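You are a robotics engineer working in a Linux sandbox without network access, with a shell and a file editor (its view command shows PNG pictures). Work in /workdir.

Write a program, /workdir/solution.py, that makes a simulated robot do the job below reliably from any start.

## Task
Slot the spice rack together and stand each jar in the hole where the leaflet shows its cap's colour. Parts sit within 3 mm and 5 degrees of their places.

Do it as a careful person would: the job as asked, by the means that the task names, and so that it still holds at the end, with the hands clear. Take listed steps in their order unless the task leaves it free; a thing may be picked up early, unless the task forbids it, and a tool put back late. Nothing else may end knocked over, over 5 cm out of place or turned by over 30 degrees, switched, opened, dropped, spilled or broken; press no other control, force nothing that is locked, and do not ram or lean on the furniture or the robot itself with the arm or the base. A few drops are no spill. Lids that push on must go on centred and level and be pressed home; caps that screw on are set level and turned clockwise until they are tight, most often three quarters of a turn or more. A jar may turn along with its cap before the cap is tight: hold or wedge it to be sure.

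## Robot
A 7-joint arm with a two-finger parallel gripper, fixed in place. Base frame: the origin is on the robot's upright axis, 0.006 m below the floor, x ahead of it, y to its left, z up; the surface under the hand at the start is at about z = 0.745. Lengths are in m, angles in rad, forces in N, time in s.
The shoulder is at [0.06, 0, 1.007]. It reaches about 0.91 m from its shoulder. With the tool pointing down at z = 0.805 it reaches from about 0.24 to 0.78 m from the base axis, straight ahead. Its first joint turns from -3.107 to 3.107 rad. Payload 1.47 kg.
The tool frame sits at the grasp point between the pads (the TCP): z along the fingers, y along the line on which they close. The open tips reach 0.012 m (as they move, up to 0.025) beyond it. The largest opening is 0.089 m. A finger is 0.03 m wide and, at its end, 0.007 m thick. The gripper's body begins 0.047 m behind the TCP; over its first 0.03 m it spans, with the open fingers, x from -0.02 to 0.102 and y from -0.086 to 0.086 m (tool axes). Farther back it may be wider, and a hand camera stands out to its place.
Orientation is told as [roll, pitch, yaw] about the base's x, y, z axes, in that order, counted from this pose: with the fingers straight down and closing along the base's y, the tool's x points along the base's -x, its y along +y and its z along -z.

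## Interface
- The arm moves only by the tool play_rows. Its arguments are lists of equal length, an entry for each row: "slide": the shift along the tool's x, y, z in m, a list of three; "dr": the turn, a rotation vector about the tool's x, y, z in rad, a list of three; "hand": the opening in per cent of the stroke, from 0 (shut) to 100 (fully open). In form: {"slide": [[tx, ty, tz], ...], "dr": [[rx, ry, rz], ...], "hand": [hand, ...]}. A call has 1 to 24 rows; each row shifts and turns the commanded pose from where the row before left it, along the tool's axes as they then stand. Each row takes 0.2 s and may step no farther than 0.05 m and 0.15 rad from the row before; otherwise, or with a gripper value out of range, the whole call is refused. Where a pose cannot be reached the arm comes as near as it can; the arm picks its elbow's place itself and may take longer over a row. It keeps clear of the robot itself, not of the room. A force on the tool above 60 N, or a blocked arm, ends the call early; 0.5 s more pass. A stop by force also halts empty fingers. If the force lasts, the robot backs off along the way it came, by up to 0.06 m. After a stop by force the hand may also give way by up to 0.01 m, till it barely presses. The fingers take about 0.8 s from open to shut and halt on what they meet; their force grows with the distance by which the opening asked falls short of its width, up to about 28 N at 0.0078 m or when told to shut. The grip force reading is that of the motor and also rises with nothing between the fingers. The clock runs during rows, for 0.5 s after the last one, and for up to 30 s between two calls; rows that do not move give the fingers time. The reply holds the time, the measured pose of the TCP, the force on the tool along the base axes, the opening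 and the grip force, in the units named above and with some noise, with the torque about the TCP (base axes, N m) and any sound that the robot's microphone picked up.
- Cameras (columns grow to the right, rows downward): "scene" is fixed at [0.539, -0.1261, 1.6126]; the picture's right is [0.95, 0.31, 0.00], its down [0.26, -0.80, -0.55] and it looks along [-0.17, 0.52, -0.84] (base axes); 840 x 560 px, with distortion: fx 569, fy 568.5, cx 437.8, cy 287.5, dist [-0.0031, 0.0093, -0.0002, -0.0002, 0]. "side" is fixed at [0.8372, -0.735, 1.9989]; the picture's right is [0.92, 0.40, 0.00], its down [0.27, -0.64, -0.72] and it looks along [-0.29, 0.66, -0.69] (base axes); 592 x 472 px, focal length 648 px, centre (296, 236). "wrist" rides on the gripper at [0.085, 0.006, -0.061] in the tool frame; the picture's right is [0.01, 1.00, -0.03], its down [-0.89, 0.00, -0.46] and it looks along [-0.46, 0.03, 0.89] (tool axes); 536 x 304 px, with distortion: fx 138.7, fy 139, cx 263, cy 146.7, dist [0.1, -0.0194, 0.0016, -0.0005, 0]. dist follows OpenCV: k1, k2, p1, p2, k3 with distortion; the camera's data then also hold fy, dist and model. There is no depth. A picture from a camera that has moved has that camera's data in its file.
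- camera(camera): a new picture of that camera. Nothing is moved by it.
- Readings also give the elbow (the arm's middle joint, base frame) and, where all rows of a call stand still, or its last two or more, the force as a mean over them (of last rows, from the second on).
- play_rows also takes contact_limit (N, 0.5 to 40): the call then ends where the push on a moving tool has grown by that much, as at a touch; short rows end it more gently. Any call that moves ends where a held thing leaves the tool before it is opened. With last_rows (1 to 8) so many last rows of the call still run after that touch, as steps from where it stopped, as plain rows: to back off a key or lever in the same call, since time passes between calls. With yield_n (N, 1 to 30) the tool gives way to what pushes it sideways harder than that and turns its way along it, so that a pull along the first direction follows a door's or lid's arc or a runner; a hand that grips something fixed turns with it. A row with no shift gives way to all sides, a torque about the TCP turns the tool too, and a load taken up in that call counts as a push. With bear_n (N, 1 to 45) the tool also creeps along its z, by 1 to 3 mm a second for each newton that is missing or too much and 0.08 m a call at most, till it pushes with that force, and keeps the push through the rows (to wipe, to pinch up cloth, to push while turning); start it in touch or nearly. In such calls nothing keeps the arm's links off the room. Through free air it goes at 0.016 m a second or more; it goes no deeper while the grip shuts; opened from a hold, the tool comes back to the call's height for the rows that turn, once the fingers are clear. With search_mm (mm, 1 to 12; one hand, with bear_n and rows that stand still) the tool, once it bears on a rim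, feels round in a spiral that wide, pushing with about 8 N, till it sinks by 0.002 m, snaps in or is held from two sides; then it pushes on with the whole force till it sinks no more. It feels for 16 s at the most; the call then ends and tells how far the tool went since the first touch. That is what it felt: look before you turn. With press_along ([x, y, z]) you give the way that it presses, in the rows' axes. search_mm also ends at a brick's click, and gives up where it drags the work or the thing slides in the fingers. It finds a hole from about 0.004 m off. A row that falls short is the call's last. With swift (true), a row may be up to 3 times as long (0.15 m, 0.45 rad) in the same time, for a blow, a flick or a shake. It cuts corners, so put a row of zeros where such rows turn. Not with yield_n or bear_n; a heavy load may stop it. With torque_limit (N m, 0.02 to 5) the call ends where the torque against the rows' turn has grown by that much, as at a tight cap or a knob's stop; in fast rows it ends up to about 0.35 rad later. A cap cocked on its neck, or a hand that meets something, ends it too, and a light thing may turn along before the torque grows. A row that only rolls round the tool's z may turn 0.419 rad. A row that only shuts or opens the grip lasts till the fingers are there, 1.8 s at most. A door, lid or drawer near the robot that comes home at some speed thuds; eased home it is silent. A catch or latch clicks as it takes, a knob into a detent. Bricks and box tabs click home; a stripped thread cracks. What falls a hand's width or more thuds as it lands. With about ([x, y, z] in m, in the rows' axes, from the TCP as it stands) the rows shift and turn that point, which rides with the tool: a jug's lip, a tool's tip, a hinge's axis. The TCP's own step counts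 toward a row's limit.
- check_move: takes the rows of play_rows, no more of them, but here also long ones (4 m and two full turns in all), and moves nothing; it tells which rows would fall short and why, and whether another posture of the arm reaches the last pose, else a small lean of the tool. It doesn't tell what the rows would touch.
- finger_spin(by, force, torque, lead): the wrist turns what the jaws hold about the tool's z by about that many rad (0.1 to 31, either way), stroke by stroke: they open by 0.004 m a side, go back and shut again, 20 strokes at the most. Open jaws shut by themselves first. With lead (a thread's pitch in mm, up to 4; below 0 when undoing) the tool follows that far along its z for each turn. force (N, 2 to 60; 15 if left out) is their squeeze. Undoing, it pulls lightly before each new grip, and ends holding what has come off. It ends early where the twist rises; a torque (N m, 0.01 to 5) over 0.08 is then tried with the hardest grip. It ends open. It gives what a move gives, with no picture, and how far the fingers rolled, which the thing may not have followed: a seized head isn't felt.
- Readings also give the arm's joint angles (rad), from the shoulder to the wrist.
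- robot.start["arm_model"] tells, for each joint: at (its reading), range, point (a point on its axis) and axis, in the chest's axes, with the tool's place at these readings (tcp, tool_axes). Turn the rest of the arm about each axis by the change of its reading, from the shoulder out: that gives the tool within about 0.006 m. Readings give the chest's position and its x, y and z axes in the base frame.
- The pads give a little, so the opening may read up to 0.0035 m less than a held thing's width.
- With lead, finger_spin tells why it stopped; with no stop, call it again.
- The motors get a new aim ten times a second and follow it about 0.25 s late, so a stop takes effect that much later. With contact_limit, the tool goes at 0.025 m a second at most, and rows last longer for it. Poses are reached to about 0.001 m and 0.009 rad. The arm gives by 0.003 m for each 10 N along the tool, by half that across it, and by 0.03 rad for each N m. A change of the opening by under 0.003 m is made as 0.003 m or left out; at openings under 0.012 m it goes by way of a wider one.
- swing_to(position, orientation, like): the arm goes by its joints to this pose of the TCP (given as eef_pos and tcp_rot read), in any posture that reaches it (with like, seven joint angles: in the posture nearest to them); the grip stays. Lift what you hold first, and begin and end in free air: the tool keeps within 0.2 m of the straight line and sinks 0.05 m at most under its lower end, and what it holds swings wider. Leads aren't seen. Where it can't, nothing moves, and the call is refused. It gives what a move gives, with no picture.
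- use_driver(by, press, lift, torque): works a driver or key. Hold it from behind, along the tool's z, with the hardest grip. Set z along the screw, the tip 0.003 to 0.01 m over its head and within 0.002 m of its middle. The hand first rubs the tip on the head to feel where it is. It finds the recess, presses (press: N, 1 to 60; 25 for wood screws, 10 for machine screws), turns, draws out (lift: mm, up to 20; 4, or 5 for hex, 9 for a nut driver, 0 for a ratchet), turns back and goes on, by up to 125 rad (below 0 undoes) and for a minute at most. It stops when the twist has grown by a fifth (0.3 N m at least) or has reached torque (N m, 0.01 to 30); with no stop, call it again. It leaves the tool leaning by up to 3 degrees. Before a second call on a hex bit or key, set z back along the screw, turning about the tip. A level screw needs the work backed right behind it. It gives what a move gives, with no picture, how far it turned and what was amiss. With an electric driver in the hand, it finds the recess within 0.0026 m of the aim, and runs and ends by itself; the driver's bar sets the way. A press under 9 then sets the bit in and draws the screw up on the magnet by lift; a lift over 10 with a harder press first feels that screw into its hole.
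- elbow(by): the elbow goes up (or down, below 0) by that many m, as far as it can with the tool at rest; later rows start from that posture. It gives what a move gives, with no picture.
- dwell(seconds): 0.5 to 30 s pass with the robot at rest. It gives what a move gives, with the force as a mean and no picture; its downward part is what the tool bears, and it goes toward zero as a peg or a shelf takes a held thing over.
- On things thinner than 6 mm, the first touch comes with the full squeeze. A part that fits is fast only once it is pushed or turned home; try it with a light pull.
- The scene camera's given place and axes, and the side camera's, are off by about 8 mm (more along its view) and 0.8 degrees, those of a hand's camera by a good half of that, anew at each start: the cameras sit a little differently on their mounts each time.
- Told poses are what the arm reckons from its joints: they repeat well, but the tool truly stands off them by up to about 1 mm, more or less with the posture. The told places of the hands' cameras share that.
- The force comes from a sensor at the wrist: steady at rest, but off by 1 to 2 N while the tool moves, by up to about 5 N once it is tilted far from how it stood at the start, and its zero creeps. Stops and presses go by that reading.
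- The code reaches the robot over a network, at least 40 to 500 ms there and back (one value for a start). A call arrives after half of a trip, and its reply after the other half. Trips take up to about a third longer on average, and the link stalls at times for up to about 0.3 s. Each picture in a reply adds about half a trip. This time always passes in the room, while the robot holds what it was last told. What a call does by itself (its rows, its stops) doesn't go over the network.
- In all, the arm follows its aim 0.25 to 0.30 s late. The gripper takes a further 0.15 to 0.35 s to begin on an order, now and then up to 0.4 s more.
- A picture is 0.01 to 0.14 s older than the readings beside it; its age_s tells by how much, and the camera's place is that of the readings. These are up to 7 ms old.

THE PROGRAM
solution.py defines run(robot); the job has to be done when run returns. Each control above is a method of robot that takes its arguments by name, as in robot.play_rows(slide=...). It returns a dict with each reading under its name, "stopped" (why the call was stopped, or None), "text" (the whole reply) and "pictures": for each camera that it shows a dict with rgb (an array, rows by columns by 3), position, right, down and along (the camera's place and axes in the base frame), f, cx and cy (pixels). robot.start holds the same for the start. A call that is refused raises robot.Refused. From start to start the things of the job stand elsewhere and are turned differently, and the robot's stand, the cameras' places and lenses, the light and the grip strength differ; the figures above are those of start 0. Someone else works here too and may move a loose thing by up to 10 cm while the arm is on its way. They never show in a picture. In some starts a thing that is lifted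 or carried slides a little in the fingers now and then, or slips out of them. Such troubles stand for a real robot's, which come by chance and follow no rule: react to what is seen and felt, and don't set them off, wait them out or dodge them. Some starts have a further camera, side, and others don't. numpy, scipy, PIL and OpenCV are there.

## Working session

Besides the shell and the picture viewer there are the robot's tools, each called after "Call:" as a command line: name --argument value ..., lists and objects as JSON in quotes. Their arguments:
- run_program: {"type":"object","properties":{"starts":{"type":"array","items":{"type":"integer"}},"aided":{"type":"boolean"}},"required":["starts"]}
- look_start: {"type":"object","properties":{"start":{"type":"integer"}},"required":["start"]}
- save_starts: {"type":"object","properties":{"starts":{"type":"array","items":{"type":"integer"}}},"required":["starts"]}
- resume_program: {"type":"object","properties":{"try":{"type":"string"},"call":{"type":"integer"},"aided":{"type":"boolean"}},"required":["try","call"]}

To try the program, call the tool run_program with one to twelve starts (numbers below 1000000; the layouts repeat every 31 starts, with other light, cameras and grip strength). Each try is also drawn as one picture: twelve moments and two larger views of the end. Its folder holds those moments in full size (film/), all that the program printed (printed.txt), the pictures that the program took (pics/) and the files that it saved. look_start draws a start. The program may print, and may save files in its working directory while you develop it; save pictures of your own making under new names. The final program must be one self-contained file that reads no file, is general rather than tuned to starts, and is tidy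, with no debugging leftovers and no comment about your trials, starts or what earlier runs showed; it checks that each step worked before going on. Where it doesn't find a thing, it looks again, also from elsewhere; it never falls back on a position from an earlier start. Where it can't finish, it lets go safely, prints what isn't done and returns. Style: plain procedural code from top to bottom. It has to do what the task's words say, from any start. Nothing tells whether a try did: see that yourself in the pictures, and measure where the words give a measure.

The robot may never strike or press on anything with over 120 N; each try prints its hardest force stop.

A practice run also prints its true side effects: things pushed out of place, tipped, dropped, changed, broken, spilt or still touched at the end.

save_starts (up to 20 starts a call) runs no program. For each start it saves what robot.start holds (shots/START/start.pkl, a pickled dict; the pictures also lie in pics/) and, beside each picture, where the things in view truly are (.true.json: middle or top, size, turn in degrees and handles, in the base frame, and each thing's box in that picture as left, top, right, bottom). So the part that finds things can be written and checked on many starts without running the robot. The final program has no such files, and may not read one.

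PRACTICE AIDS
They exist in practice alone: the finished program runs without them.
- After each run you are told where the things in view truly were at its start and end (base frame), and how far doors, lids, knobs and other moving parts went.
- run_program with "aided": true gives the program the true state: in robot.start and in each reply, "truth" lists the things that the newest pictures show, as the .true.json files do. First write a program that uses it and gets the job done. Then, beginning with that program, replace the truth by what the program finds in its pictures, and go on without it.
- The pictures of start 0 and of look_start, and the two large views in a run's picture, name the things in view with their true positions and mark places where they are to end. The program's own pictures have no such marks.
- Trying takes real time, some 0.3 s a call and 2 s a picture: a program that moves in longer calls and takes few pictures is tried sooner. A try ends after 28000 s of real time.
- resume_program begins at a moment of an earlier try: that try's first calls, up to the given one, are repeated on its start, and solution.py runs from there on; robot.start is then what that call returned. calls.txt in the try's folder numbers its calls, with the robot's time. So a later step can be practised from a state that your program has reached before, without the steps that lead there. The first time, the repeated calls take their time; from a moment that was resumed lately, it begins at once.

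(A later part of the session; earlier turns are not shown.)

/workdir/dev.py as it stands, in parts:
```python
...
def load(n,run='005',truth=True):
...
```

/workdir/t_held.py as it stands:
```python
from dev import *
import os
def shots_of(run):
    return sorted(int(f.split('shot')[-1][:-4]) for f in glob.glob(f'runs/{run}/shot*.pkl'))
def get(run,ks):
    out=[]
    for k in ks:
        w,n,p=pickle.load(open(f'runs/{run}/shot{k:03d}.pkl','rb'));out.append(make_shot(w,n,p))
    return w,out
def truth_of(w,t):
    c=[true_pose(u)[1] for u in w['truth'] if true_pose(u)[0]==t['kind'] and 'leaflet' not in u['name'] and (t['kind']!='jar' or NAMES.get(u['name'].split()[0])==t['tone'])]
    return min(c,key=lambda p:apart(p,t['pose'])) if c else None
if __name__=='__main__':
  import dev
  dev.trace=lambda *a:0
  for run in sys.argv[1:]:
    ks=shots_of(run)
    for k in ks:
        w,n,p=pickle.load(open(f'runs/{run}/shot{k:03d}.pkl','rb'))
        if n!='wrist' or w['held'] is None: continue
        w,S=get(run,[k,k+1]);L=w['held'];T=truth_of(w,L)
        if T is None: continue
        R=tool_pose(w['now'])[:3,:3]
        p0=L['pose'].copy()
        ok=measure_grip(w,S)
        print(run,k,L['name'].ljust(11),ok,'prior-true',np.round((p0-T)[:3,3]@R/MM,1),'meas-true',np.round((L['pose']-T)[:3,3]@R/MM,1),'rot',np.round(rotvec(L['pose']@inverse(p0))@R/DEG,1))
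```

Call:
run_program --starts '[164,195,226,170,171,172,173,174]' --aided true

```text
start 164: the program ran to its end; ended at 352 s after 163 calls; force stops 0; side effects: none; picture: runs/048_start164/film.png
truly, at the start (base frame, m): spice rack foot middle [0.28, 0.551, 0.752], turned -46.0 degrees; stepped side middle [-0.004, 0.564, 0.804], turned 135.0 degrees; jar holder middle [-0.051, 0.717, 0.762], turned 55.0 degrees; stepped side middle [0.084, 0.671, 0.804], turned 136.0 degrees; jar holder middle [0.006, 0.66, 0.762], turned 53.0 degrees; riser board middle [0.17, 0.436, 0.782], turned 140.0 degrees; step shelf middle [0.124, 0.382, 0.762], turned -35.0 degrees; salt jar middle [0.41, 0.296, 0.793], turned 60.0 degrees; chilli jar middle [0.377, 0.356, 0.793], turned 121.0 degrees; cumin jar middle [0.367, 0.685, 0.785], turned 12.0 degrees; pepper jar middle [0.445, 0.539, 0.785], turned -159.0 degrees; ginger jar middle [0.362, 0.269, 0.793], turned 113.0 degrees; paprika jar middle [0.62, 0.498, 0.785], turned -169.0 degrees; sumac jar middle [0.232, 0.23, 0.785], turned -16.0 degrees; basil jar middle [0.523, 0.311, 0.785], turned 92.0 degrees; garlic jar middle [0.324, 0.199, 0.793], turned 3.0 degrees
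truly, at the end (base frame, m): spice rack foot middle [0.281, 0.553, 0.752], turned -46.0 degrees; stepped side middle [0.363, 0.467, 0.802], turned -46.0 degrees; jar holder middle [-0.051, 0.717, 0.762], turned 55.0 degrees; stepped side middle [0.199, 0.64, 0.802], turned -46.0 degrees; jar holder middle [0.006, 0.66, 0.762], turned 53.0 degrees; riser board middle [0.292, 0.564, 0.78], turned 134.0 degrees; step shelf middle [0.124, 0.382, 0.762], turned -35.0 degrees; salt jar middle [0.41, 0.296, 0.793], turned 60.0 degrees; chilli jar middle [0.377, 0.356, 0.793], turned 121.0 degrees; cumin jar middle [0.367, 0.685, 0.785], turned 12.0 degrees; pepper jar middle [0.445, 0.539, 0.785], turned -159.0 degrees; ginger jar middle [0.362, 0.269, 0.793], turned 113.0 degrees; paprika jar middle [0.62, 0.498, 0.785], turned -169.0 degrees; sumac jar middle [0.232, 0.23, 0.785], turned -16.0 degrees; basil jar middle [0.523, 0.311, 0.785], turned 92.0 degrees; garlic jar middle [0.324, 0.199, 0.793], turned 3.0 degrees
Setback: injected drop.
CRASH SystemError('last step')

start 195: the program ran to its end; ended at 1147 s after 339 calls; force stops 0; side effects: none; picture: runs/048_start195/film.png
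truly, at the start (base frame, m): spice rack foot middle [0.28, 0.551, 0.752], turned -46.0 degrees; stepped side middle [-0.004, 0.564, 0.804], turned 135.0 degrees; jar holder middle [-0.051, 0.717, 0.762], turned 55.0 degrees; stepped side middle [0.084, 0.671, 0.804], turned 136.0 degrees; jar holder middle [0.006, 0.66, 0.762], turned 53.0 degrees; riser board middle [0.17, 0.436, 0.782], turned 140.0 degrees; step shelf middle [0.124, 0.382, 0.762], turned -35.0 degrees; salt jar middle [0.41, 0.296, 0.793], turned 60.0 degrees; chilli jar middle [0.377, 0.356, 0.793], turned 121.0 degrees; cumin jar middle [0.367, 0.684, 0.785], turned 12.0 degrees; pepper jar middle [0.445, 0.538, 0.785], turned -159.0 degrees; ginger jar middle [0.362, 0.269, 0.793], turned 113.0 degrees; paprika jar middle [0.62, 0.498, 0.785], turned -169.0 degrees; sumac jar middle [0.232, 0.23, 0.785], turned -16.0 degrees; basil jar middle [0.523, 0.311, 0.785], turned 92.0 degrees; garlic jar middle [0.324, 0.199, 0.793], turned 3.0 degrees
truly, at the end (base frame, m): spice rack foot middle [0.243, 0.642, 0.752], turned -51.0 degrees; stepped side middle [0.32, 0.546, 0.802], turned -51.0 degrees; jar holder middle [-0.066, 0.721, 0.762], turned 58.0 degrees; stepped side middle [0.167, 0.737, 0.802], turned -51.0 degrees; jar holder middle [-0.006, 0.666, 0.762], turned 54.0 degrees; riser board middle [0.286, 0.607, 0.816], turned -53.0 degrees; step shelf middle [0.115, 0.377, 0.762], turned -35.0 degrees; salt jar middle [0.41, 0.296, 0.793], turned 60.0 degrees; chilli jar middle [0.377, 0.356, 0.793], turned 121.0 degrees; cumin jar middle [0.367, 0.684, 0.785], turned 12.0 degrees; pepper jar middle [0.445, 0.538, 0.785], turned -159.0 degrees; ginger jar middle [0.362, 0.269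, 0.793], turned 113.0 degrees; paprika jar middle [0.62, 0.498, 0.785], turned -169.0 degrees; sumac jar middle [0.232, 0.23, 0.785], turned -16.0 degrees; basil jar middle [0.523, 0.311, 0.785], turned 92.0 degrees; garlic jar middle [0.324, 0.199, 0.793], turned 3.0 degrees
Setback: injected drop.
Setback: the riser is not where it was.
Setback: the riser is not to be seen.
Setback: the riser is not to be seen.
Setback: the riser is not to be seen.
Setback: the riser is not to be seen.
Setback: the arm did not get where it was sent (out of reach).
Setback: the arm did not get where it was sent (out of reach).
Setback: the arm did not get where it was sent (out of reach).
CRASH SystemError('last step')

start 226: the program ran to its end; ended at 738 s after 210 calls; force stops 0; side effects: none; picture: runs/048_start226/film.png
truly, at the start (base frame, m): spice rack foot middle [0.28, 0.551, 0.752], turned -46.0 degrees; stepped side middle [-0.004, 0.564, 0.804], turned 135.0 degrees; jar holder middle [-0.051, 0.717, 0.762], turned 55.0 degrees; stepped side middle [0.084, 0.671, 0.804], turned 136.0 degrees; jar holder middle [0.006, 0.66, 0.762], turned 53.0 degrees; riser board middle [0.17, 0.436, 0.782], turned 140.0 degrees; step shelf middle [0.124, 0.382, 0.762], turned -35.0 degrees; salt jar middle [0.41, 0.296, 0.793], turned 60.0 degrees; chilli jar middle [0.377, 0.356, 0.793], turned 121.0 degrees; cumin jar middle [0.367, 0.684, 0.785], turned 12.0 degrees; pepper jar middle [0.445, 0.538, 0.785], turned -159.0 degrees; ginger jar middle [0.362, 0.269, 0.793], turned 113.0 degrees; paprika jar middle [0.62, 0.498, 0.785], turned -169.0 degrees; sumac jar middle [0.232, 0.23, 0.785], turned -16.0 degrees; basil jar middle [0.523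, 0.311, 0.785], turned 92.0 degrees; garlic jar middle [0.324, 0.199, 0.793], turned 3.0 degrees
truly, at the end (base frame, m): spice rack foot middle [0.281, 0.553, 0.752], turned -46.0 degrees; stepped side middle [0.364, 0.467, 0.802], turned -46.0 degrees; jar holder middle [-0.051, 0.717, 0.762], turned 55.0 degrees; stepped side middle [0.199, 0.639, 0.802], turned -46.0 degrees; jar holder middle [0.006, 0.66, 0.762], turned 53.0 degrees; riser board middle [0.206, 0.464, 0.747], turned 137.0 degrees; step shelf middle [0.115, 0.382, 0.762], turned -38.0 degrees; salt jar middle [0.41, 0.296, 0.793], turned 60.0 degrees; chilli jar middle [0.377, 0.356, 0.793], turned 121.0 degrees; cumin jar middle [0.367, 0.684, 0.785], turned 12.0 degrees; pepper jar middle [0.445, 0.538, 0.785], turned -159.0 degrees; ginger jar middle [0.362, 0.269, 0.793], turned 113.0 degrees; paprika jar middle [0.62, 0.498, 0.785], turned -169.0 degrees; sumac jar middle [0.232, 0.23, 0.785], turned -16.0 degrees; basil jar middle [0.523, 0.311, 0.785], turned 92.0 degrees; garlic jar middle [0.324, 0.199, 0.793], turned 3.0 degrees
Setback: injected drop.
Setback: the fingers did not close on the riser.
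Setback: the fingers did not close on the riser.
Setback: the fingers did not close on the riser.
Setback: the fingers did not close on the riser.
CRASH SystemError('last step')

start 170: the program ran to its end; ended at 322 s after 135 calls; force stops 0; side effects: none; picture: runs/048_start170/film.png
truly, at the start (base frame, m): spice rack foot middle [0.497, 0.167, 0.749], turned -86.0 degrees; stepped side middle [0.317, 0.336, 0.806], turned 94.0 degrees; jar holder middle [0.282, 0.146, 0.76], turned 105.0 degrees; stepped side middle [0.478, 0.346, 0.806], turned 94.0 degrees; jar holder middle [0.396, 0.406, 0.76], turned -176.0 degrees; riser board middle [0.371, 0.134, 0.782], turned 99.0 degrees; step shelf middle [0.389, 0.491, 0.76], turned 6.0 degrees; sumac jar middle [0.639, 0.124, 0.786], turned 57.0 degrees; chilli jar middle [0.594, -0.093, 0.793], turned -75.0 degrees; cumin jar middle [0.755, -0.083, 0.786], turned 55.0 degrees; garlic jar middle [0.462, -0.048, 0.793], turned -2.0 degrees; ginger jar middle [0.408, -0.103, 0.793], turned -106.0 degrees; paprika jar middle [0.382, -0.029, 0.793], turned -109.0 degrees; salt jar middle [0.461, -0.103, 0.793], turned 14.0 degrees; pepper jar middle [0.521, -0.158, 0.786], turned 92.0 degrees; basil jar middle [0.319, -0.192, 0.786], turned -59.0 degrees
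truly, at the end (base frame, m): spice rack foot middle [0.5, 0.169, 0.749], turned -86.0 degrees; stepped side middle [0.509, 0.038, 0.804], turned -86.0 degrees; jar holder middle [0.282, 0.146, 0.76], turned 105.0 degrees; stepped side middle [0.49, 0.3, 0.804], turned -86.0 degrees; jar holder middle [0.396, 0.406, 0.76], turned -176.0 degrees; riser board middle [0.517, 0.17, 0.779], turned 94.0 degrees; step shelf middle [0.389, 0.49, 0.76], turned 6.0 degrees; sumac jar middle [0.639, 0.124, 0.786], turned 57.0 degrees; chilli jar middle [0.594, -0.093, 0.793], turned -75.0 degrees; cumin jar middle [0.755, -0.083, 0.786], turned 55.0 degrees; garlic jar middle [0.462, -0.048, 0.793], turned -2.0 degrees; ginger jar middle [0.408, -0.103, 0.793], turned -106.0 degrees; paprika jar middle [0.382, -0.029, 0.793], turned -109.0 degrees; salt jar middle [0.461, -0.103, 0.793], turned 14.0 degrees; pepper jar middle [0.521, -0.158, 0.786], turned 92.0 degrees; basil jar middle [0.319, -0.192, 0.786], turned -59.0 degrees
Setback: injected drop.
CRASH SystemError('last step')

start 171: the program ran to its end; ended at 833 s after 237 calls; force stops 0; side effects: rack riser was dropped, not set down; picture: runs/048_start171/film.png
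truly, at the start (base frame, m): spice rack foot middle [0.439, 0.383, 0.756], turned -59.0 degrees; stepped side middle [0.193, 0.432, 0.806], turned 126.0 degrees; jar holder middle [0.168, 0.589, 0.765], turned -141.0 degrees; stepped side middle [0.288, 0.52, 0.806], turned 126.0 degrees; jar holder middle [0.215, 0.519, 0.765], turned 41.0 degrees; riser board middle [0.322, 0.322, 0.784], turned 132.0 degrees; step shelf middle [0.272, 0.283, 0.765], turned -52.0 degrees; garlic jar middle [0.594, 0.229, 0.796], turned -116.0 degrees; chilli jar middle [0.471, 0.007, 0.788], turned -97.0 degrees; cumin jar middle [0.532, 0.118, 0.796], turned 166.0 degrees; pepper jar middle [0.674, 0.221, 0.796], turned -78.0 degrees; ginger jar middle [0.555, 0.162, 0.796], turned 5.0 degrees; paprika jar middle [0.573, 0.388, 0.788], turned -61.0 degrees; basil jar middle [0.415, 0.049, 0.788], turned 128.0 degrees; turmeric jar middle [0.649, 0.277, 0.796], turned -133.0 degrees; sumac jar middle [0.438, 0.155, 0.796], turned -140.0 degrees
truly, at the end (base frame, m): spice rack foot middle [0.452, 0.395, 0.756], turned -61.0 degrees; stepped side middle [0.508, 0.293, 0.804], turned -61.0 degrees; jar holder middle [0.168, 0.589, 0.765], turned -141.0 degrees; stepped side middle [0.396, 0.497, 0.804], turned -61.0 degrees; jar holder middle [0.215, 0.519, 0.765], turned 41.0 degrees; riser board middle [0.348, 0.385, 0.75], turned 119.0 degrees; step shelf middle [0.266, 0.277, 0.765], turned -56.0 degrees; garlic jar middle [0.594, 0.229, 0.796], turned -116.0 degrees; chilli jar middle [0.471, 0.007, 0.788], turned -97.0 degrees; cumin jar middle [0.532, 0.118, 0.796], turned 166.0 degrees; pepper jar middle [0.674, 0.221, 0.796], turned -78.0 degrees; ginger jar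 middle [0.555, 0.162, 0.796], turned 5.0 degrees; paprika jar middle [0.573, 0.388, 0.788], turned -61.0 degrees; basil jar middle [0.415, 0.049, 0.788], turned 128.0 degrees; turmeric jar middle [0.649, 0.277, 0.796], turned -133.0 degrees; sumac jar middle [0.438, 0.155, 0.796], turned -140.0 degrees
Setback: injected drop.
Setback: the fingers met something on their way to the riser.
Setback: the fingers met something on their way to the riser.
Setback: there is no way to take hold of the riser.
Setback: there is no way to take hold of the riser.
Setback: there is no way to take hold of the riser.
Setback: there is no way to take hold of the riser.
CRASH SystemError('last step')

start 172: the program ran to its end; ended at 640 s after 219 calls; force stops 0; side effects: none; picture: runs/048_start172/film.png
truly, at the start (base frame, m): spice rack foot middle [0.528, 0.127, 0.747], turned -89.0 degrees; stepped side middle [0.385, 0.297, 0.802], turned 89.0 degrees; jar holder middle [0.325, 0.127, 0.757], turned -84.0 degrees; stepped side middle [0.533, 0.307, 0.802], turned 89.0 degrees; jar holder middle [0.452, 0.376, 0.757], turned -174.0 degrees; riser board middle [0.377, 0.134, 0.778], turned 98.0 degrees; step shelf middle [0.456, 0.465, 0.757], turned -176.0 degrees; basil jar middle [0.449, -0.158, 0.79], turned 81.0 degrees; chilli jar middle [0.286, -0.164, 0.782], turned -74.0 degrees; cumin jar middle [0.755, -0.125, 0.782], turned 31.0 degrees; salt jar middle [0.327, -0.13, 0.79], turned 143.0 degrees; ginger jar middle [0.375, -0.172, 0.79], turned -167.0 degrees; paprika jar middle [0.535, -0.199, 0.782], turned -111.0 degrees; turmeric jar middle [0.438, -0.079, 0.79], turned -116.0 degrees; sumac jar middle [0.529, -0.08, 0.79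], turned 172.0 degrees; garlic jar middle [0.376, -0.111, 0.79], turned -86.0 degrees
truly, at the end (base frame, m): spice rack foot middle [0.527, 0.127, 0.747], turned -89.0 degrees; stepped side middle [0.53, -0.001, 0.8], turned -89.0 degrees; jar holder middle [0.323, 0.118, 0.757], turned -88.0 degrees; stepped side middle [0.525, 0.256, 0.8], turned -89.0 degrees; jar holder middle [0.452, 0.376, 0.757], turned -174.0 degrees; riser board middle [0.544, 0.128, 0.776], turned 91.0 degrees; step shelf middle [0.456, 0.465, 0.757], turned -176.0 degrees; basil jar middle [0.449, -0.158, 0.79], turned 81.0 degrees; chilli jar middle [0.286, -0.164, 0.782], turned -74.0 degrees; cumin jar middle [0.755, -0.125, 0.782], turned 31.0 degrees; salt jar middle [0.327, -0.13, 0.79], turned 143.0 degrees; ginger jar middle [0.375, -0.172, 0.79], turned -167.0 degrees; paprika jar middle [0.535, -0.199, 0.782], turned -111.0 degrees; turmeric jar middle [0.438, -0.079, 0.79], turned -116.0 degrees; sumac jar middle [0.529, -0.08, 0.79], turned 172.0 degrees; garlic jar middle [0.376, -0.111, 0.79], turned -86.0 degrees
Setback: injected drop.
Setback: the riser has slipped out of the fingers.
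CRASH SystemError('last step')

start 173: the program ran to its end; ended at 333 s after 139 calls; force stops 0; side effects: none; picture: runs/048_start173/film.png
truly, at the start (base frame, m): spice rack foot middle [0.436, 0.372, 0.747], turned -52.0 degrees; stepped side middle [0.227, 0.47, 0.796], turned 117.0 degrees; jar holder middle [0.221, 0.612, 0.756], turned -153.0 degrees; stepped side middle [0.352, 0.524, 0.796], turned 118.0 degrees; jar holder middle [0.292, 0.256, 0.756], turned -54.0 degrees; riser board middle [0.344, 0.3, 0.775], turned 127.0 degrees; step shelf middle [0.264, 0.544, 0.756], turned 24.0 degrees; basil jar middle [0.534, 0.131, 0.786], turned -72.0 degrees; chilli jar middle [0.437, 0.041, 0.786], turned -75.0 degrees; cumin jar middle [0.679, 0.305, 0.778], turned -142.0 degrees; garlic jar middle [0.61, 0.262, 0.786], turned 27.0 degrees; ginger jar middle [0.5, 0.095, 0.786], turned -142.0 degrees; paprika jar middle [0.779, 0.327, 0.778], turned 166.0 degrees; turmeric jar middle [0.434, 0.11, 0.786], turned -171.0 degrees; salt jar middle [0.607, 0.176, 0.786], turned 98.0 degrees; sumac jar middle [0.51, 0.187, 0.786], turned 102.0 degrees
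truly, at the end (base frame, m): spice rack foot middle [0.436, 0.374, 0.747], turned -52.0 degrees; stepped side middle [0.507, 0.283, 0.794], turned -52.0 degrees; jar holder middle [0.221, 0.612, 0.756], turned -153.0 degrees; stepped side middle [0.365, 0.465, 0.794], turned -52.0 degrees; jar holder middle [0.292, 0.256, 0.756], turned -54.0 degrees; riser board middle [0.449, 0.383, 0.773], turned 128.0 degrees; step shelf middle [0.264, 0.544, 0.756], turned 24.0 degrees; basil jar middle [0.534, 0.131, 0.786], turned -72.0 degrees; chilli jar middle [0.437, 0.041, 0.786], turned -75.0 degrees; cumin jar middle [0.679, 0.305, 0.778], turned -142.0 degrees; garlic jar middle [0.61, 0.262, 0.786], turned 27.0 degrees; ginger jar middle [0.5, 0.095, 0.786], turned -142.0 degrees; paprika jar middle [0.779, 0.327, 0.778], turned 166.0 degrees; turmeric jar middle [0.434, 0.11, 0.786], turned -171.0 degrees; salt jar middle [0.607, 0.176, 0.786], turned 98.0 degrees; sumac jar middle [0.51, 0.187, 0.786], turned 102.0 degrees
Setback: injected drop.
CRASH SystemError('last step')

start 174: the program ran to its end; ended at 304 s after 136 calls; force stops 0; side effects: none; picture: runs/048_start174/film.png
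truly, at the start (base frame, m): spice rack foot middle [0.557, 0.243, 0.742], turned -91.0 degrees; stepped side middle [0.413, 0.438, 0.796], turned 89.0 degrees; jar holder middle [0.493, 0.586, 0.752], turned -8.0 degrees; stepped side middle [0.568, 0.435, 0.796], turned 89.0 degrees; jar holder middle [0.468, 0.029, 0.752], turned -4.0 degrees; riser board middle [0.476, -0.045, 0.773], turned 4.0 degrees; step shelf middle [0.491, 0.505, 0.752], turned 172.0 degrees; garlic jar middle [0.428, 0.226, 0.784], turned -133.0 degrees; chilli jar middle [0.317, -0.057, 0.777], turned -163.0 degrees; cumin jar middle [0.362, 0.22, 0.784], turned -147.0 degrees; pepper jar middle [0.529, -0.09, 0.777], turned 72.0 degrees; ginger jar middle [0.341, 0.351, 0.784], turned 113.0 degrees; paprika jar middle [0.693, 0.128, 0.777], turned 40.0 degrees; basil jar middle [0.345, 0.131, 0.784], turned 111.0 degrees; turmeric jar middle [0.418, 0.16, 0.784], turned -24.0 degrees; sumac jar middle [0.788, -0.078, 0.777], turned 24.0 degrees
truly, at the end (base frame, m): spice rack foot middle [0.56, 0.243, 0.742], turned -91.0 degrees; stepped side middle [0.557, 0.117, 0.794], turned -92.0 degrees; jar holder middle [0.493, 0.586, 0.752], turned -8.0 degrees; stepped side middle [0.563, 0.369, 0.794], turned -91.0 degrees; jar holder middle [0.468, 0.029, 0.752], turned -4.0 degrees; riser board middle [0.577, 0.243, 0.771], turned 89.0 degrees; step shelf middle [0.491, 0.505, 0.752], turned 172.0 degrees; garlic jar middle [0.428, 0.226, 0.784], turned -133.0 degrees; chilli jar middle [0.317, -0.057, 0.777], turned -163.0 degrees; cumin jar middle [0.362, 0.22, 0.784], turned -147.0 degrees; pepper jar middle [0.529, -0.09, 0.777], turned 72.0 degrees; ginger jar middle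 [0.341, 0.351, 0.784], turned 113.0 degrees; paprika jar middle [0.693, 0.128, 0.777], turned 40.0 degrees; basil jar middle [0.345, 0.131, 0.784], turned 111.0 degrees; turmeric jar middle [0.418, 0.16, 0.784], turned -24.0 degrees; sumac jar middle [0.788, -0.078, 0.777], turned 24.0 degrees
Setback: injected drop.
CRASH SystemError('last step')
```

```bash
cd /workdir && awk '/STEP 3/{p=1} p' runs/048_start195/trace.txt | grep -v "match " | sed 's/  */ /g' | cut -c1-190 | head -120
```

```text
[85] STEP 3 riser real 472 cpu 94 sim 209 [0.892, 0.386, 0.152, 1.67, -0.068, 0.988, 0.026]
[85] plan riser direct rank 0 gap 11.7 there 5.4 slack 0.02 take [ 1.37 0.46 0.81 1.06 0. -0. ] leave [ 1.22 0.62 0.81 1.11 -0. -0. ]
[88] refit riser 2.21 [190] [-0.3 0. 0.2] [ 0. -0.1 -0. ]
[92] gripped 0.006 0.0059 [-0.4, 0.3, -0.2] [-0.02, 0.01, 0.0]
[93] INJECT drop riser 0.059 [12.521 -5.736]
[97] SETBACK injected drop
[103] elbow [0.714, 0.377, 0.749, 1.676, -0.295, 1.103, 0.183]
[109] refit foot 1.86 [1628, 467, 499] [ 0.1 0.3 -0.1] [-0. -0. 0.]
[109] refit holder 1.81 [1442] [ 0.1 -0.2 -0.4] [-0. -0. 0.]
[109] refit holder 1.82 [1902] [-0. -0.1 -0.2] [-0. 0. 0.1]
[109] refit shelf 2.1 [1026] [-0. 0.8 -0.7] [-0. 0. -0.3]
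[109] refit red jar 2.04 [151] [ 1.4 -6.2 -3. ] [-0. -0. 0.]
[109] refit orange jar 2.26 [274] [-0.4 -0.4 -0.4] [-0. 0. 0.]
[109] refit yellow jar 2.03 [225] [ 0.6 -1.6 -1.2] [-0. 0. -0.]
[109] refit green jar 2.25 [232] [ 2.1 4.8 -2.4] [ 0. -0. 0.]
[109] refit teal jar 2.14 [218] [ 0. -0.3 -0.1] [-0. -0. 0.]
[109] refit blue jar 2.17 [226] [ 0.3 -0.4 -0.2] [-0. -0. 0.]
[109] refit purple jar 2.32 [211] [0. 0.3 0.3] [-0. 0. -0.]
[109] refit pink jar 2.05 [120] [-0.2 -0.6 -0.3] [-0. -0. -0.]
[109] refit brown jar 1.97 [200] [-0.4 0.3 0.1] [ 0. 0. -0.]
[109] refit black jar 1.96 [269] [ 1.1 -0.8 -0.8] [-0. -0. -0.]
[109] plan riser None
[112] dragged [-0.024 -0.014 0. ] [-2.1, -1.6, 6.6] None
[118] elbow [0.806, 0.428, 0.602, 1.569, -0.276, 1.126, 0.161]
[124] refit foot 1.91 [1604, 446, 493] [-0. -0.2 -0.1] [ 0. -0. 0.]
[124] refit holder 1.79 [1463] [ 0. -0.2 0.2] [-0. -0. 0.]
[124] refit holder 1.77 [1840] [0. 0. 0.1] [ 0. 0. -0.]
[124] refit shelf 0.0 [947] [3.3 5. 0.6] [ 0. 0. -1.4]
[124] refit red jar 2.19 [170] [-0. -0.1 -0.5] [-0. -0. 0.]
[124] refit orange jar 2.24 [238] [0.2 0.4 0.3] [-0. 0. 0.]
[124] refit yellow jar 2.08 [221] [-0.5 1.4 0.8] [-0. -0. 0.]
[124] refit green jar 2.21 [237] [ 0.2 -0.2 -0.2] [ 0. -0. 0.]
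[124] refit teal jar 2.17 [172] [-0.1 0.3 0.2] [-0. -0. -0.]
[124] refit blue jar 2.21 [229] [-0.4 0.2 0.1] [-0. -0. 0.]
[124] refit purple jar 2.26 [233] [-0.1 -0.3 -0.2] [-0. 0. -0.]
[124] refit pink jar 2.08 [118] [-0.1 0.2 0.2] [-0. -0. -0.]
[124] refit brown jar 2.13 [236] [ 0.2 -0.7 -0.2] [-0. 0. 0.]
[124] refit black jar 1.93 [296] [-1. 0.7 0.8] [-0. -0. -0.1]
[124] plan riser STOP rank 13 gap 3.4 there 11.9 slack 0.008 take [ 1.47 0.55 0.77 0.95 -0.01 -0. ] leave [ 1.36 0.45 0.79 -0.92 0. -0. ]
[127] refit riser 2.0 [238] [ 0.4 0.7 -0. ] [-0. 0. -0.1]
[128] touched [ 0. 0. -2.]
[130] gripped 0.06 0.0599 [-0.2, 1.0, 2.1] [-0.15, -0.04, -0.06]
[135] refit riser 1.96 [286] [-1.1 -0.4 -4.5] [ 0.2 -2.6 0.1]
[135] refit riser 1.96 [287] [-0. -0.2 -0.1] [ 0.1 -0. 0. ]
[139] plan riser STOP rank 16 gap 10.6 there 10.5 slack 0.008 take [ 1.35 0.45 0.78 2.23 -0. -1.02] leave [ 1.26 0.62 0.95 2.65 -0. 0.56]
[143] refit riser 1.9 [335] [0.9 0.4 0. ] [ 0. -0. -0.]
[144] touched [-0.2 0. 2. ]
[146] gripped 0.06 0.0599 [0.3, 1.0, -0.9] [-0.15, 0.12, 0.11]
[151] refit riser 2.33 [274] [-0.4 0.1 -0.2] [0. 0.3 0. ]
[151] refit riser 2.33 [275] [ 0. 0.1 -0. ] [ 0. -0. -0.]
[154] peck True [[4.4, 0.2, 6.5], [3.7, 0.3, 15.5]] [0.3, -0.9, 0.2] [0.1, 0.07, 0.09]
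[156] peck False [[-0.5, -0.4, 6.3], [-0.7, -0.3, 11.1]] [0.6, -0.7, 0.5] [0.03, 0.04, 0.05]
[158] peck False [[-2.1, -0.0, 6.3], [-2.3, -0.3, 10.3]] [0.3, -0.6, 0.3] [0.07, 0.04, 0.04]
[160] peck False [[-4.7, -0.6, 5.9], [-4.8, -0.0, 10.0]] [-0.1, -0.5, 0.8] [0.15, 0.16, 0.07]
[162] peck False [[-3.6, 0.4, 6.2], [-3.6, -0.3, 8.3]] [0.7, -0.1, 0.0] [0.09, 0.1, 0.06]
[164] peck False [[-2.1, 0.2, 6.0], [-2.2, 1.1, 8.8]] [0.5, -1.0, 0.9] [0.08, 0.06, 0.07]
[167] refit riser 2.31 [293] [ 5.8 -0.2 -0.9] [-0.1 0.1 -0.1]
[167] refit riser 2.31 [293] [ 0. -0.1 0. ] [-0.1 -0. -0. ]
[170] peck False [[2.6, -1.0, 11.9], [2.0, -0.9, 20.6]] [0.4, -0.6, 0.8] [0.1, 0.06, 0.07]
[172] peck False [[3.2, -0.7, 11.8], [2.5, -0.7, 20.6]] [-0.2, -0.9, 0.6] [0.1, -0.01, 0.06]
[174] peck False [[2.8, -0.2, 11.8], [2.2, -0.1, 20.5]] [-0.1, -0.3, 0.7] [0.04, -0.01, 0.02]
[176] peck False [[3.0, -1.5, 11.9], [2.3, -1.5, 20.7]] [0.0, -0.4, 0.5] [0.03, -0.01, 0.02]
[178] peck False [[2.9, 1.1, 11.7], [2.2, 1.1, 20.4]] [0.0, -0.6, 0.7] [0.1, -0.03, 0.04]
[180] peck False [[3.2, -2.0, 12.0], [2.5, -2.0, 20.7]] [0.2, -0.7, 1.0] [0.08, 0.06, 0.06]
[182] peck False [[3.2, 1.7, 11.6], [2.5, 1.7, 20.4]] [0.6, -0.5, 1.0] [0.11, 0.03, 0.06]
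[184] peck False [[3.2, -2.2, 11.7], [2.6, -2.2, 20.4]] [0.4, -0.6, 0.9] [0.09, 0.06, 0.06]
[186] peck False [[3.2, 2.0, 11.7], [2.5, 1.9, 20.5]] [0.1, -0.5, 1.1] [0.08, -0.02, 0.04]
[189] refit riser 2.28 [278] [ 0.1 -0.1 1.8] [-0.1 -1. -0. ]
[189] refit riser 2.28 [278] [ 0. -0. 0.] [-0. 0. 0.]
[192] peck True [[2.6, -0.2, 6.9], [2.0, -0.2, 15.6]] [-0.2, -0.3, -0.4] [0.03, -0.02, 0.02]
[194] peck True [[-0.6, -0.1, 6.0], [-0.6, -0.1, 7.0]] [0.3, -0.5, -0.2] [-0.04, 0.12, 0.06]
[195] down [-0.2 0.9 0. ] [0.9, -0.6, 0.4] [0.09, -0.02, 0.06]
[198] plan riser direct rank 5 gap 11.2 there 6.9 slack 0.02 take [ 1.21 0.62 0.89 -2.02 -0. 1.22] leave [ 1.14 0.6 0.81 1.2 -0. -0.35]
[202] refit riser 0.78 [215] [0. 4.3 3.4] [ 0.2 0. -0. ]
[202] SETBACK the riser is not where it was
[214] refit foot 1.74 [1438, 381, 505] [-0.1 0.3 -0. ] [ 0. -0. 0.5]
[214] refit riser 0.83 [753] [-7.2 -0.4 2.4] [-1.1 -0. 0. ]
[214] refit holder 1.63 [1632] [-0.1 0.3 0.3] [ 0. -0. -0.]
[214] refit holder 1.7 [1898] [0.1 0.2 0.3] [-0. 0. -0.]
[214] refit shelf 1.73 [912] [ 1.6 -2. 0.4] [-0. -0. -0.4]
[214] refit red jar 2.11 [241] [-1.5 1.2 0. ] [-0. -0. 0.]
[214] refit orange jar 2.21 [142] [-0. 0.4 0.1] [ 0. 0. -0.]
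[214] refit yellow jar 2.08 [234] [-0.4 -0.3 -0. ] [-0. -0. 0.]
[214] refit green jar 2.2 [248] [-0.6 -2.3 1.3] [0. 0. 0.]
[214] refit teal jar 2.11 [118] [0.2 0.1 0.4] [ 0. -0. -0.]
[214] refit blue jar 2.11 [109] [-0.1 0.3 0.5] [ 0. -0. 0.]
[214] refit purple jar 2.22 [252] [-0.2 -0.1 -0.2] [-0. 0. -0.]
[214] refit pink jar 2.14 [183] [ 0.1 -0.3 -0.3] [-0. -0. -0.]
[214] refit brown jar 1.75 [251] [-0.1 0.4 -0.2] [-0. 0. 0.]
[214] refit black jar 1.99 [268] [ 0.1 -0.2 -0. ] [-0. -0. -0.]
[222] refit foot 1.6 [2957, 747, 894] [-0.2 0.1 0. ] [0. 0. 0.]
[222] refit holder 1.73 [2859] [-0.1 -0.2 0.3] [ 0. -0. -0.]
[222] refit holder 1.77 [3273] [0.1 0.1 0.2] [-0. 0. -0.]
[222] refit shelf 1.85 [1501] [0.4 0.2 0.2] [-0. -0. 0.]
[222] refit red jar 2.04 [376] [-0. 5.3 3.1] [-0. -0. 0.]
[222] refit orange jar 2.08 [316] [ 0.6 -0.3 0.3] [0. 0. 0.]
[222] refit yellow jar 2.14 [408] [0.2 0.5 0.3] [ 0. -0. 0.]
[222] refit green jar 2.09 [414] [-2. -2.7 1.7] [ 0. -0. -0.]
[222] refit teal jar 2.1 [214] [ 0. 0. -0.2] [ 0. -0. -0.]
[222] refit blue jar 2.02 [270] [0.3 0.1 0. ] [-0. -0. -0.]
[222] refit purple jar 2.23 [467] [-0. 0.1 0.1] [-0. 0. 0.]
[222] refit pink jar 2.15 [313] [0.1 1.1 0.6] [-0. -0. -0.]
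[222] refit brown jar 1.75 [459] [-0. -0.4 0.3] [-0. 0. 0.1]
[222] refit black jar 1.95 [505] [-0. 0.3 0.1] [-0. -0. -0.]
[234] refit foot 1.6 [4558, 1165, 1330] [-0.1 -0. 0. ] [ 0. 0. -0.]
[234] refit holder 1.79 [4389] [0. 0. 0.1] [ 0. -0. 0.]
[234] refit holder 1.8 [4780] [-0.1 0. -0. ] [-0. 0. 0.]
[234] refit shelf 1.93 [2435] [ 0.1 -0.2 0.4] [-0. -0. -0.]
[234] refit red jar 2.04 [539] [-0. 0.1 0.2] [-0. -0. 0.]
[234] refit orange jar 2.15 [560] [ 0.1 -0.1 0.1] [-0. 0. 0.]
[234] refit yellow jar 2.12 [695] [0.1 0.2 0.2] [ 0. -0. 0.]
[234] refit green jar 2.09 [575] [-0.1 -0.3 0.2] [ 0. -0. -0.]
[234] refit teal jar 2.05 [387] [0.2 0.1 0.1] [ 0. -0. -0.]
[234] refit blue jar 2.06 [477] [0.1 0.1 0.1] [ 0. -0. -0.]
[234] refit purple jar 2.27 [557] [-0. 0.2 0.3] [-0. 0. -0.]
[234] refit pink jar 2.1 [430] [ 0. -0. 0.] [-0. -0. -0.]
[234] refit brown jar 1.75 [685] [ 0.1 -0.1 0.1] [-0. 0. 0.1]
[234] refit black jar 1.95 [784] [-0.1 0. 0.1] [-0. -0. -0.]
[234] SETBACK the riser is not to be seen
[245] refit foot 1.57 [1761, 402, 545] [ 0.4 -0.1 0. ] [-0. -0. 0.]
```

View /workdir/runs/048_start195/film.png

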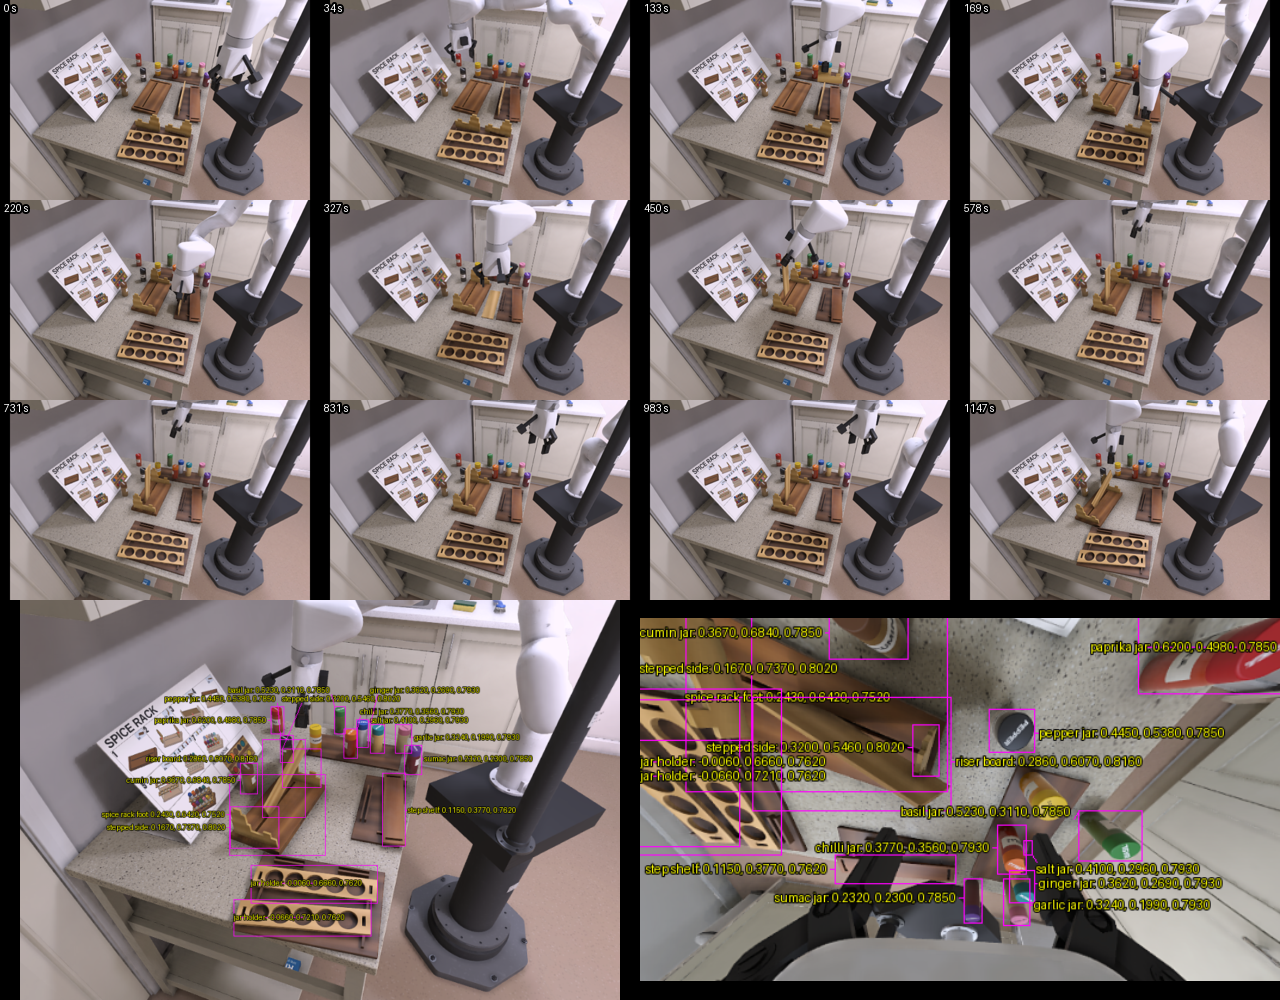

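```bash
cd /workdir && python3 - <<'E'
from t_held import *
for k in [202,214]:
    w=pickle.load(open(f'runs/048_start195/shot{k}.pkl','rb'))[0]
    print([u for u in w['truth'] if 'riser' in u['name']], w['things'][3]['pose'])
E
for s in 226 171; do echo == $s; awk '/STEP 3/{p=1} p' runs/048_start$s/trace.txt | grep -v "match \|refit .* jar\|refit holder\|refit foot\|elbow" | sed 's/  */ /g' | cut -c1-190 | head -70; done; cat show.py
```

```text
[{'name': 'riser board', 'centre': [0.256, 0.591, 0.857], 'size': [0.215, 0.006, 0.06], 'yaw': -136.0, 'tilt': 90, 'foot_top_z': [0.75, 0.964]}] [[-0.     0.69  -0.724  0.26 ]
 [-0.002 -0.724 -0.69   0.596]
 [-1.     0.001  0.001  0.857]
 [ 0.     0.     0.     1.   ]]
[{'name': 'riser board', 'centre': [0.256, 0.591, 0.857], 'size': [0.215, 0.006, 0.06], 'yaw': -136.0, 'tilt': 90, 'foot_top_z': [0.75, 0.964]}] [[-0.     0.69  -0.724  0.26 ]
 [-0.002 -0.724 -0.69   0.596]
 [-1.     0.001  0.001  0.857]
 [ 0.     0.     0.     1.   ]]
== 226
[84] STEP 3 riser real 500 cpu 94 sim 234 [0.878, 0.384, 0.202, 1.677, -0.093, 0.995, 0.086]
[84] plan riser direct rank 0 gap 11.7 there 5.6 slack 0.02 take [ 1.37 0.46 0.81 1.06 -0. 0. ] leave [ 1.22 0.62 0.81 1.12 0. -0. ]
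[87] refit riser 2.29 [256] [-0.3 0. -0.2] [-0. -0.1 -0. ]
[91] gripped 0.006 0.0058 [0.5, 0.6, 0.3] [-0.03, 0.03, 0.03]
[92] INJECT drop riser 0.045 [-10.744 -5.676]
[96] SETBACK injected drop
[108] refit shelf 2.06 [1191] [-0.2 1.2 -0.6] [ 0. -0. -0.2]
[108] plan riser None
[111] dragged [-0.024 -0.014 0. ] [-0.5, -0.3, 5.9] None
[122] refit shelf 1.4 [1079] [4.4 9.3 0.8] [ 0. -0. -1.1]
[122] plan riser STOP rank 13 gap 2.1 there 11.9 slack 0.008 take [ 1.44 0.54 0.77 0.96 -0. 0. ] leave [ 1.36 0.45 0.79 -0.94 0. 0. ]
[125] refit riser 1.95 [365] [ 0.5 -0.9 0. ] [ 0. -0. -0.]
[126] touched [0. 0. 4.5]
[128] gripped 0.052 0.0598 [0.6, 0.0, 0.6] [-0.01, 0.12, 0.0]
[129] SETBACK the fingers did not close on the riser
[140] refit riser 2.07 [770] [-0.5 0.5 0. ] [ 0. -0. -0.1]
[140] refit shelf 1.97 [1112] [ 0.6 0.6 -0.5] [ 0. -0. -1.1]
[140] plan riser STOP rank 12 gap 1.5 there 11.7 slack 0.008 take [ 1.44 0.54 0.77 -2.18 0. -0. ] leave [ 1.75 0.38 0.79 -1.35 0. 0. ]
[144] refit riser 1.98 [293] [ 0.2 -0.4 0. ] [0. 0. 0.1]
[145] touched [ 0. -0.1 4.4]
[147] gripped 0.052 0.0598 [0.6, 0.3, 0.3] [-0.04, 0.11, -0.01]
[148] SETBACK the fingers did not close on the riser
[160] refit riser 2.05 [770] [ 0.2 -0.4 0.2] [-0. -0. -0.]
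[160] refit shelf 2.02 [1115] [ 0.4 -0.8 -0. ] [ 0. -0. 0.]
[160] plan riser STOP rank 15 gap 1.7 there 3.3 slack 0.008 take [ 1.36 0.51 0.77 1.04 -0. 0. ] leave [ 1.61 0.43 0.79 0.88 -0. -0. ]
[163] refit riser 2.03 [350] [-0.3 0.7 0. ] [-0. -0. 0.]
[164] touched [0. 0. 4.5]
[166] gripped 0.052 0.0598 [0.9, 0.3, 0.2] [-0.01, 0.15, -0.01]
[167] SETBACK the fingers did not close on the riser
[178] refit riser 2.04 [770] [-0.4 0.6 -0. ] [ 0. 0. -0.1]
[178] refit shelf 1.99 [1110] [ 0.1 -0.3 -0.1] [ 0. -0. 0.]
[178] plan riser STOP rank 14 gap 1.4 there 3.2 slack 0.008 take [ 1.36 0.51 0.77 -2.11 0. -0. ] leave [ 1.46 0.39 0.79 1.04 -0. -0. ]
[181] dragged [ 0.014 -0.024 0. ] [1.4, -1.1, 7.0] None
[192] refit shelf 1.99 [1116] [0.1 0.1 0.1] [ 0. -0. 0.]
[192] plan riser STOP rank 13 gap 2.1 there 11.9 slack 0.008 take [1.42 0.53 0.77 0.98 0. 0. ] leave [ 1.36 0.45 0.79 -0.96 0. 0. ]
[195] refit riser 1.99 [365] [-0.6 1. -0. ] [-0. 0. 0.]
[196] touched [-0. -0. 4.4]
[198] gripped 0.052 0.0598 [0.5, 0.1, 3.6] [-0.05, 0.15, 0.02]
[199] SETBACK the fingers did not close on the riser
[210] refit side 2.15 [499] [0.1 0. 0.4] [ 0.3 -0.1 -0. ]
[210] refit side 2.17 [535] [-0. 0. -0.3] [-0.1 -0.1 -0. ]
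[210] CRASH Traceback (most recent call last):
 File "solution.py", line 1996, in run
 try: _run(rb)
 ~~~~^^^^
 File "solution.py", line 1887, in run
 if not do_step(w, name, home, depths) and (w["held"] is not None or "jar" not in name):
 ~~~~~~~^^^^^^^^^^^^^^^^^^^^^^^
 File "solution.py", line 1940, in do_step
 if _D['step'] > LAST: raise SystemError('last step')
 ^^^^^^^^^^^^^^^^^^^^^^^^^^^^^^
SystemError: last step

[210] END real 1090 cpu 313
== 171
[83] STEP 3 riser real 599 cpu 149 sim 213 [0.525, 0.201, 0.098, 1.915, -0.028, 0.932, 0.028]
[83] plan riser direct rank 0 gap 11.6 there 8.1 slack 0.02 take [0.95 0.42 0.81 1.35 0. 0. ] leave [ 0.83 0.56 0.81 1.29 -0. 0. ]
[86] refit riser 2.04 [194] [-2. 0. 0.2] [ 0. -0.1 -0. ]
[90] gripped 0.0057 0.0057 [-0.2, 0.0, 0.5] [-0.04, -0.05, -0.01]
[91] INJECT drop riser 0.082 [ 5.32 12.614]
[95] SETBACK injected drop
[108] refit shelf 2.02 [1159] [ 0.2 -0.3 0.1] [ 0. 0. -0.]
[108] plan riser STOP rank 12 gap 4.7 there 11.3 slack 0.008 take [ 0.77 0.45 0.78 1.5 -0.26 0.04] leave [ 1.58 0.59 0.79 -1.95 0. -0. ]
[111] refit riser 1.7 [232] [ 0.2 0. -0. ] [0. 0. 0.]
[112] touched [-2.1 -1.7 11.6]
[112] SETBACK the fingers met something on their way to the riser
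[126] refit riser 1.9 [897] [ 0.9 -2.2 -0.1] [-0. -0.3 1.1]
[126] refit shelf 2.02 [1158] [ 1.4 3.8 -0.3] [ 0. -0. 1.5]
[126] plan riser STOP rank 13 gap 5.1 there 11.9 slack 0.008 take [ 0.77 0.46 0.78 -1.62 0.26 -0.04] leave [ 0.89 0.43 0.79 -0.72 0. -0. ]
[130] refit riser 1.95 [357] [-0.1 0. 0. ] [-0. 0. 0.]
[131] touched [-1.9 -1.2 11.4]
[131] SETBACK the fingers met something on their way to the riser
[142] refit riser 1.88 [906] [-0.2 0.8 0. ] [0. 0.1 0.4]
[142] refit shelf 2.01 [1158] [0.1 1.2 0.1] [ 0. -0. 0.2]
[142] plan riser STOP rank 12 gap 5.3 there 11.3 slack 0.008 take [ 0.77 0.46 0.78 1.53 -0.26 0.04] leave [ 1.58 0.59 0.79 -1.95 0. -0. ]
[145] dragged [-0.024 -0.014 0. ] [-2.1, -1.7, 5.4] None
[156] refit shelf 2.0 [1153] [-0. -0.2 0. ] [ 0. -0. -0.1]
[156] plan riser None
[159] dragged [ 0. -0.028 0. ] [-0.1, -2.7, 6.5] None
[170] refit shelf 0.0 [1181] [ 0.4 -7.3 0.9] [ 0. -0. -2.8]
[170] plan riser None
[173] FORCE [-3.7, -0.7, 7.4]
[173] dragged [-0.028 -0. 0. ] [-3.7, -0.7, 7.4] None
[185] refit shelf 1.93 [1204] [ 0.8 3.8 -0.3] [-0. 0. -1.2]
[185] plan riser None
[185] SETBACK there is no way to take hold of the riser
[199] refit riser 1.92 [471] [ 0.2 -0.3 -0.5] [ 0. 0. -0.2]
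[199] refit shelf 1.94 [1202] [-0.1 -0.1 0. ] [-0. 0. 0.]
[199] plan riser None
[199] SETBACK there is no way to take hold of the riser
[213] refit riser 1.92 [472] [-0.1 -0. 0.1] [0. 0. 0.]
[213] refit shelf 1.91 [1203] [ 0. 0.1 -0.1] [-0. 0. -0.]
[213] plan riser None
[213] SETBACK there is no way to take hold of the riser
[226] refit riser 1.92 [471] [ 0.1 -0. -0.2] [ 0. -0. 0.1]
[226] refit shelf 1.94 [1196] [ 0.1 -0. 0.2] [-0. 0. 0.]
[226] plan riser None
[226] SETBACK there is no way to take hold of the riser
[237] refit side 2.23 [505] [-0.2 0. 0.6] [0.1 0.1 0. ]
[237] refit side 2.02 [497] [ 0.1 -0. -0.1] [ 0.2 -0. -0. ]
[237] CRASH Traceback (most recent call last):
 File "solution.py", line 1996, in run
 try: _run(rb)
 ~~~~^^^^
 File "solution.py", line 1887, in run
 if not do_step(w, name, home, depths) and (w["held"] is not None or "jar" not in name):
 ~~~~~~~^^^^^^^^^^^^^^^^^^^^^^^
 File "solution.py", line 1940, in do_step
 if _D['step'] > LAST: raise SystemError('last step')
 ^^^^^^^^^^^^^^^^^^^^^^^^^^^^^^
SystemError: last step

[237] END real 1337 cpu 464
"""show.py RUN:K[:name] ... : crops round a thing, with its believed outline"""
from t_held import *
ims=[];L=[]
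for a in sys.argv[1:]:
    run,k,*nm=a.split(':');k=int(k)
    w,n,p=pickle.load(open(f'runs/{run}/shot{k:03d}.pkl','rb'));s=make_shot(w,n,p)
    im=np.ascontiguousarray(p['rgb']).astype(np.uint8)
    ts=[t for t in w['things'] if t['name']==(nm or ['riser'])[0] and t['pose'] is not None]
    c=project(w,s,(ts[0]['pose'][:3,3] if ts else w['spot'])[None])[0]
    R=130 if n=='wrist' else 110
    x=int(np.clip(c[0],R,im.shape[1]-R));y=int(np.clip(c[1],R*0.75,im.shape[0]-R*0.75))
    x0,y0=x-R,y-int(R*0.75);f=520/(2*R)
    im=cv2.resize(im[y0:y0+int(1.5*R),x0:x0+2*R],None,fx=f,fy=f,interpolation=cv2.INTER_CUBIC)
    for t in ts:
        sh=SHAPES[t['kind']];P=outward(t['pose'],np.c_[sh['rim'],np.full(len(sh['rim']),sh['half'][2]*np.sign(t['pose'][2,2]+1e-9))][::2]*w['mm'])
        for q in project(w,s,P): cv2.circle(im,(int((q[0]-x0+.5)*f),int((q[1]-y0+.5)*f)),1,(255,0,255),-1)
        T=[u for u in w['truth'] or [] if KIND.get(u['name'])==t['kind']]
        print(a,n,np.round(t['pose'][:3,3],4),'normal',np.round(t['pose'][:3,2],2),'table',round(w['table'],4),[(u['centre'],u['tilt']) for u in T])
    ims.append(im);L.append(a[4:])
mont(ims,3,'v/a.png',labels=L)
```

```bash
cd /workdir && python3 - <<'E'
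from t_held import *
print([k for k in shots_of('048_start226') if 96<k<130],[k for k in shots_of('048_start171') if 96<k<190])
E
python3 show.py 048_start226:124 048_start226:125 048_start226:134 048_start171:110 048_start171:111 048_start171:122 048_start171:154 048_start171:168 048_start171:195
```

```text
[99, 101, 104, 106, 108, 114, 116, 118, 120, 122, 124, 125] [98, 101, 104, 106, 108, 110, 111, 115, 118, 121, 124, 126, 129, 130, 134, 136, 138, 140, 142, 148, 150, 152, 154, 156, 162, 164, 166, 168, 170, 176, 178, 181, 183, 185, 188]
048_start226:124 wrist [0.196 0.472 0.747] normal [-0. -0.  1.] table 0.7438 [([0.198, 0.474, 0.747], 90)]
048_start226:125 scene [0.196 0.472 0.747] normal [-0. -0.  1.] table 0.7438 [([0.198, 0.474, 0.747], 90)]
048_start226:134 wrist [0.197 0.473 0.747] normal [-0. -0.  1.] table 0.7438 [([0.198, 0.475, 0.747], 90)]
048_start171:110 wrist [0.336 0.382 0.761] normal [-0.22 -0.13  0.97] table 0.7473 [([0.335, 0.382, 0.761], 75)]
048_start171:111 scene [0.336 0.382 0.761] normal [-0.22 -0.13  0.97] table 0.7473 [([0.335, 0.382, 0.761], 75)]Traceback (most recent call last):
  File "/workdir/show.py", line 6, in <module>
    w,n,p=pickle.load(open(f'runs/{run}/shot{k:03d}.pkl','rb'));s=make_shot(w,n,p)
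                      ~~~~^^^^^^^^^^^^^^^^^^^^^^^^^^^^^^^^^^^^
FileNotFoundError: [Errno 2] No such file or directory: 'runs/048_start171/shot122.pkl'
```

```bash
cd /workdir && python3 show.py 048_start226:124 048_start226:125 048_start226:136 048_start171:110 048_start171:111 048_start171:124 048_start171:188 048_start171:191 048_start171:197 2>&1 | tail -5;  ls runs/048_start171 | grep shot | sed -n '68,80p' | tr '\n' ' '
```

```text
048_start171:111 scene [0.336 0.382 0.761] normal [-0.22 -0.13  0.97] table 0.7473 [([0.335, 0.382, 0.761], 75)]
048_start171:124 wrist [0.336 0.382 0.761] normal [-0.22 -0.13  0.97] table 0.7473 [([0.337, 0.384, 0.762], 75)]
048_start171:188 scene [0.349 0.385 0.75 ] normal [ 0. -0.  1.] table 0.7473 [([0.348, 0.385, 0.75], 90)]
048_start171:191 wrist [0.349 0.385 0.75 ] normal [ 0. -0.  1.] table 0.7473 [([0.348, 0.385, 0.75], 90)]
048_start171:197 wrist [0.349 0.385 0.75 ] normal [ 0. -0.  1.] table 0.7473 [([0.348, 0.385, 0.75], 90)]
shot170.pkl shot176.pkl shot178.pkl shot181.pkl shot183.pkl shot185.pkl shot188.pkl shot191.pkl shot194.pkl shot197.pkl shot199.pkl shot202.pkl shot205.pkl 
```

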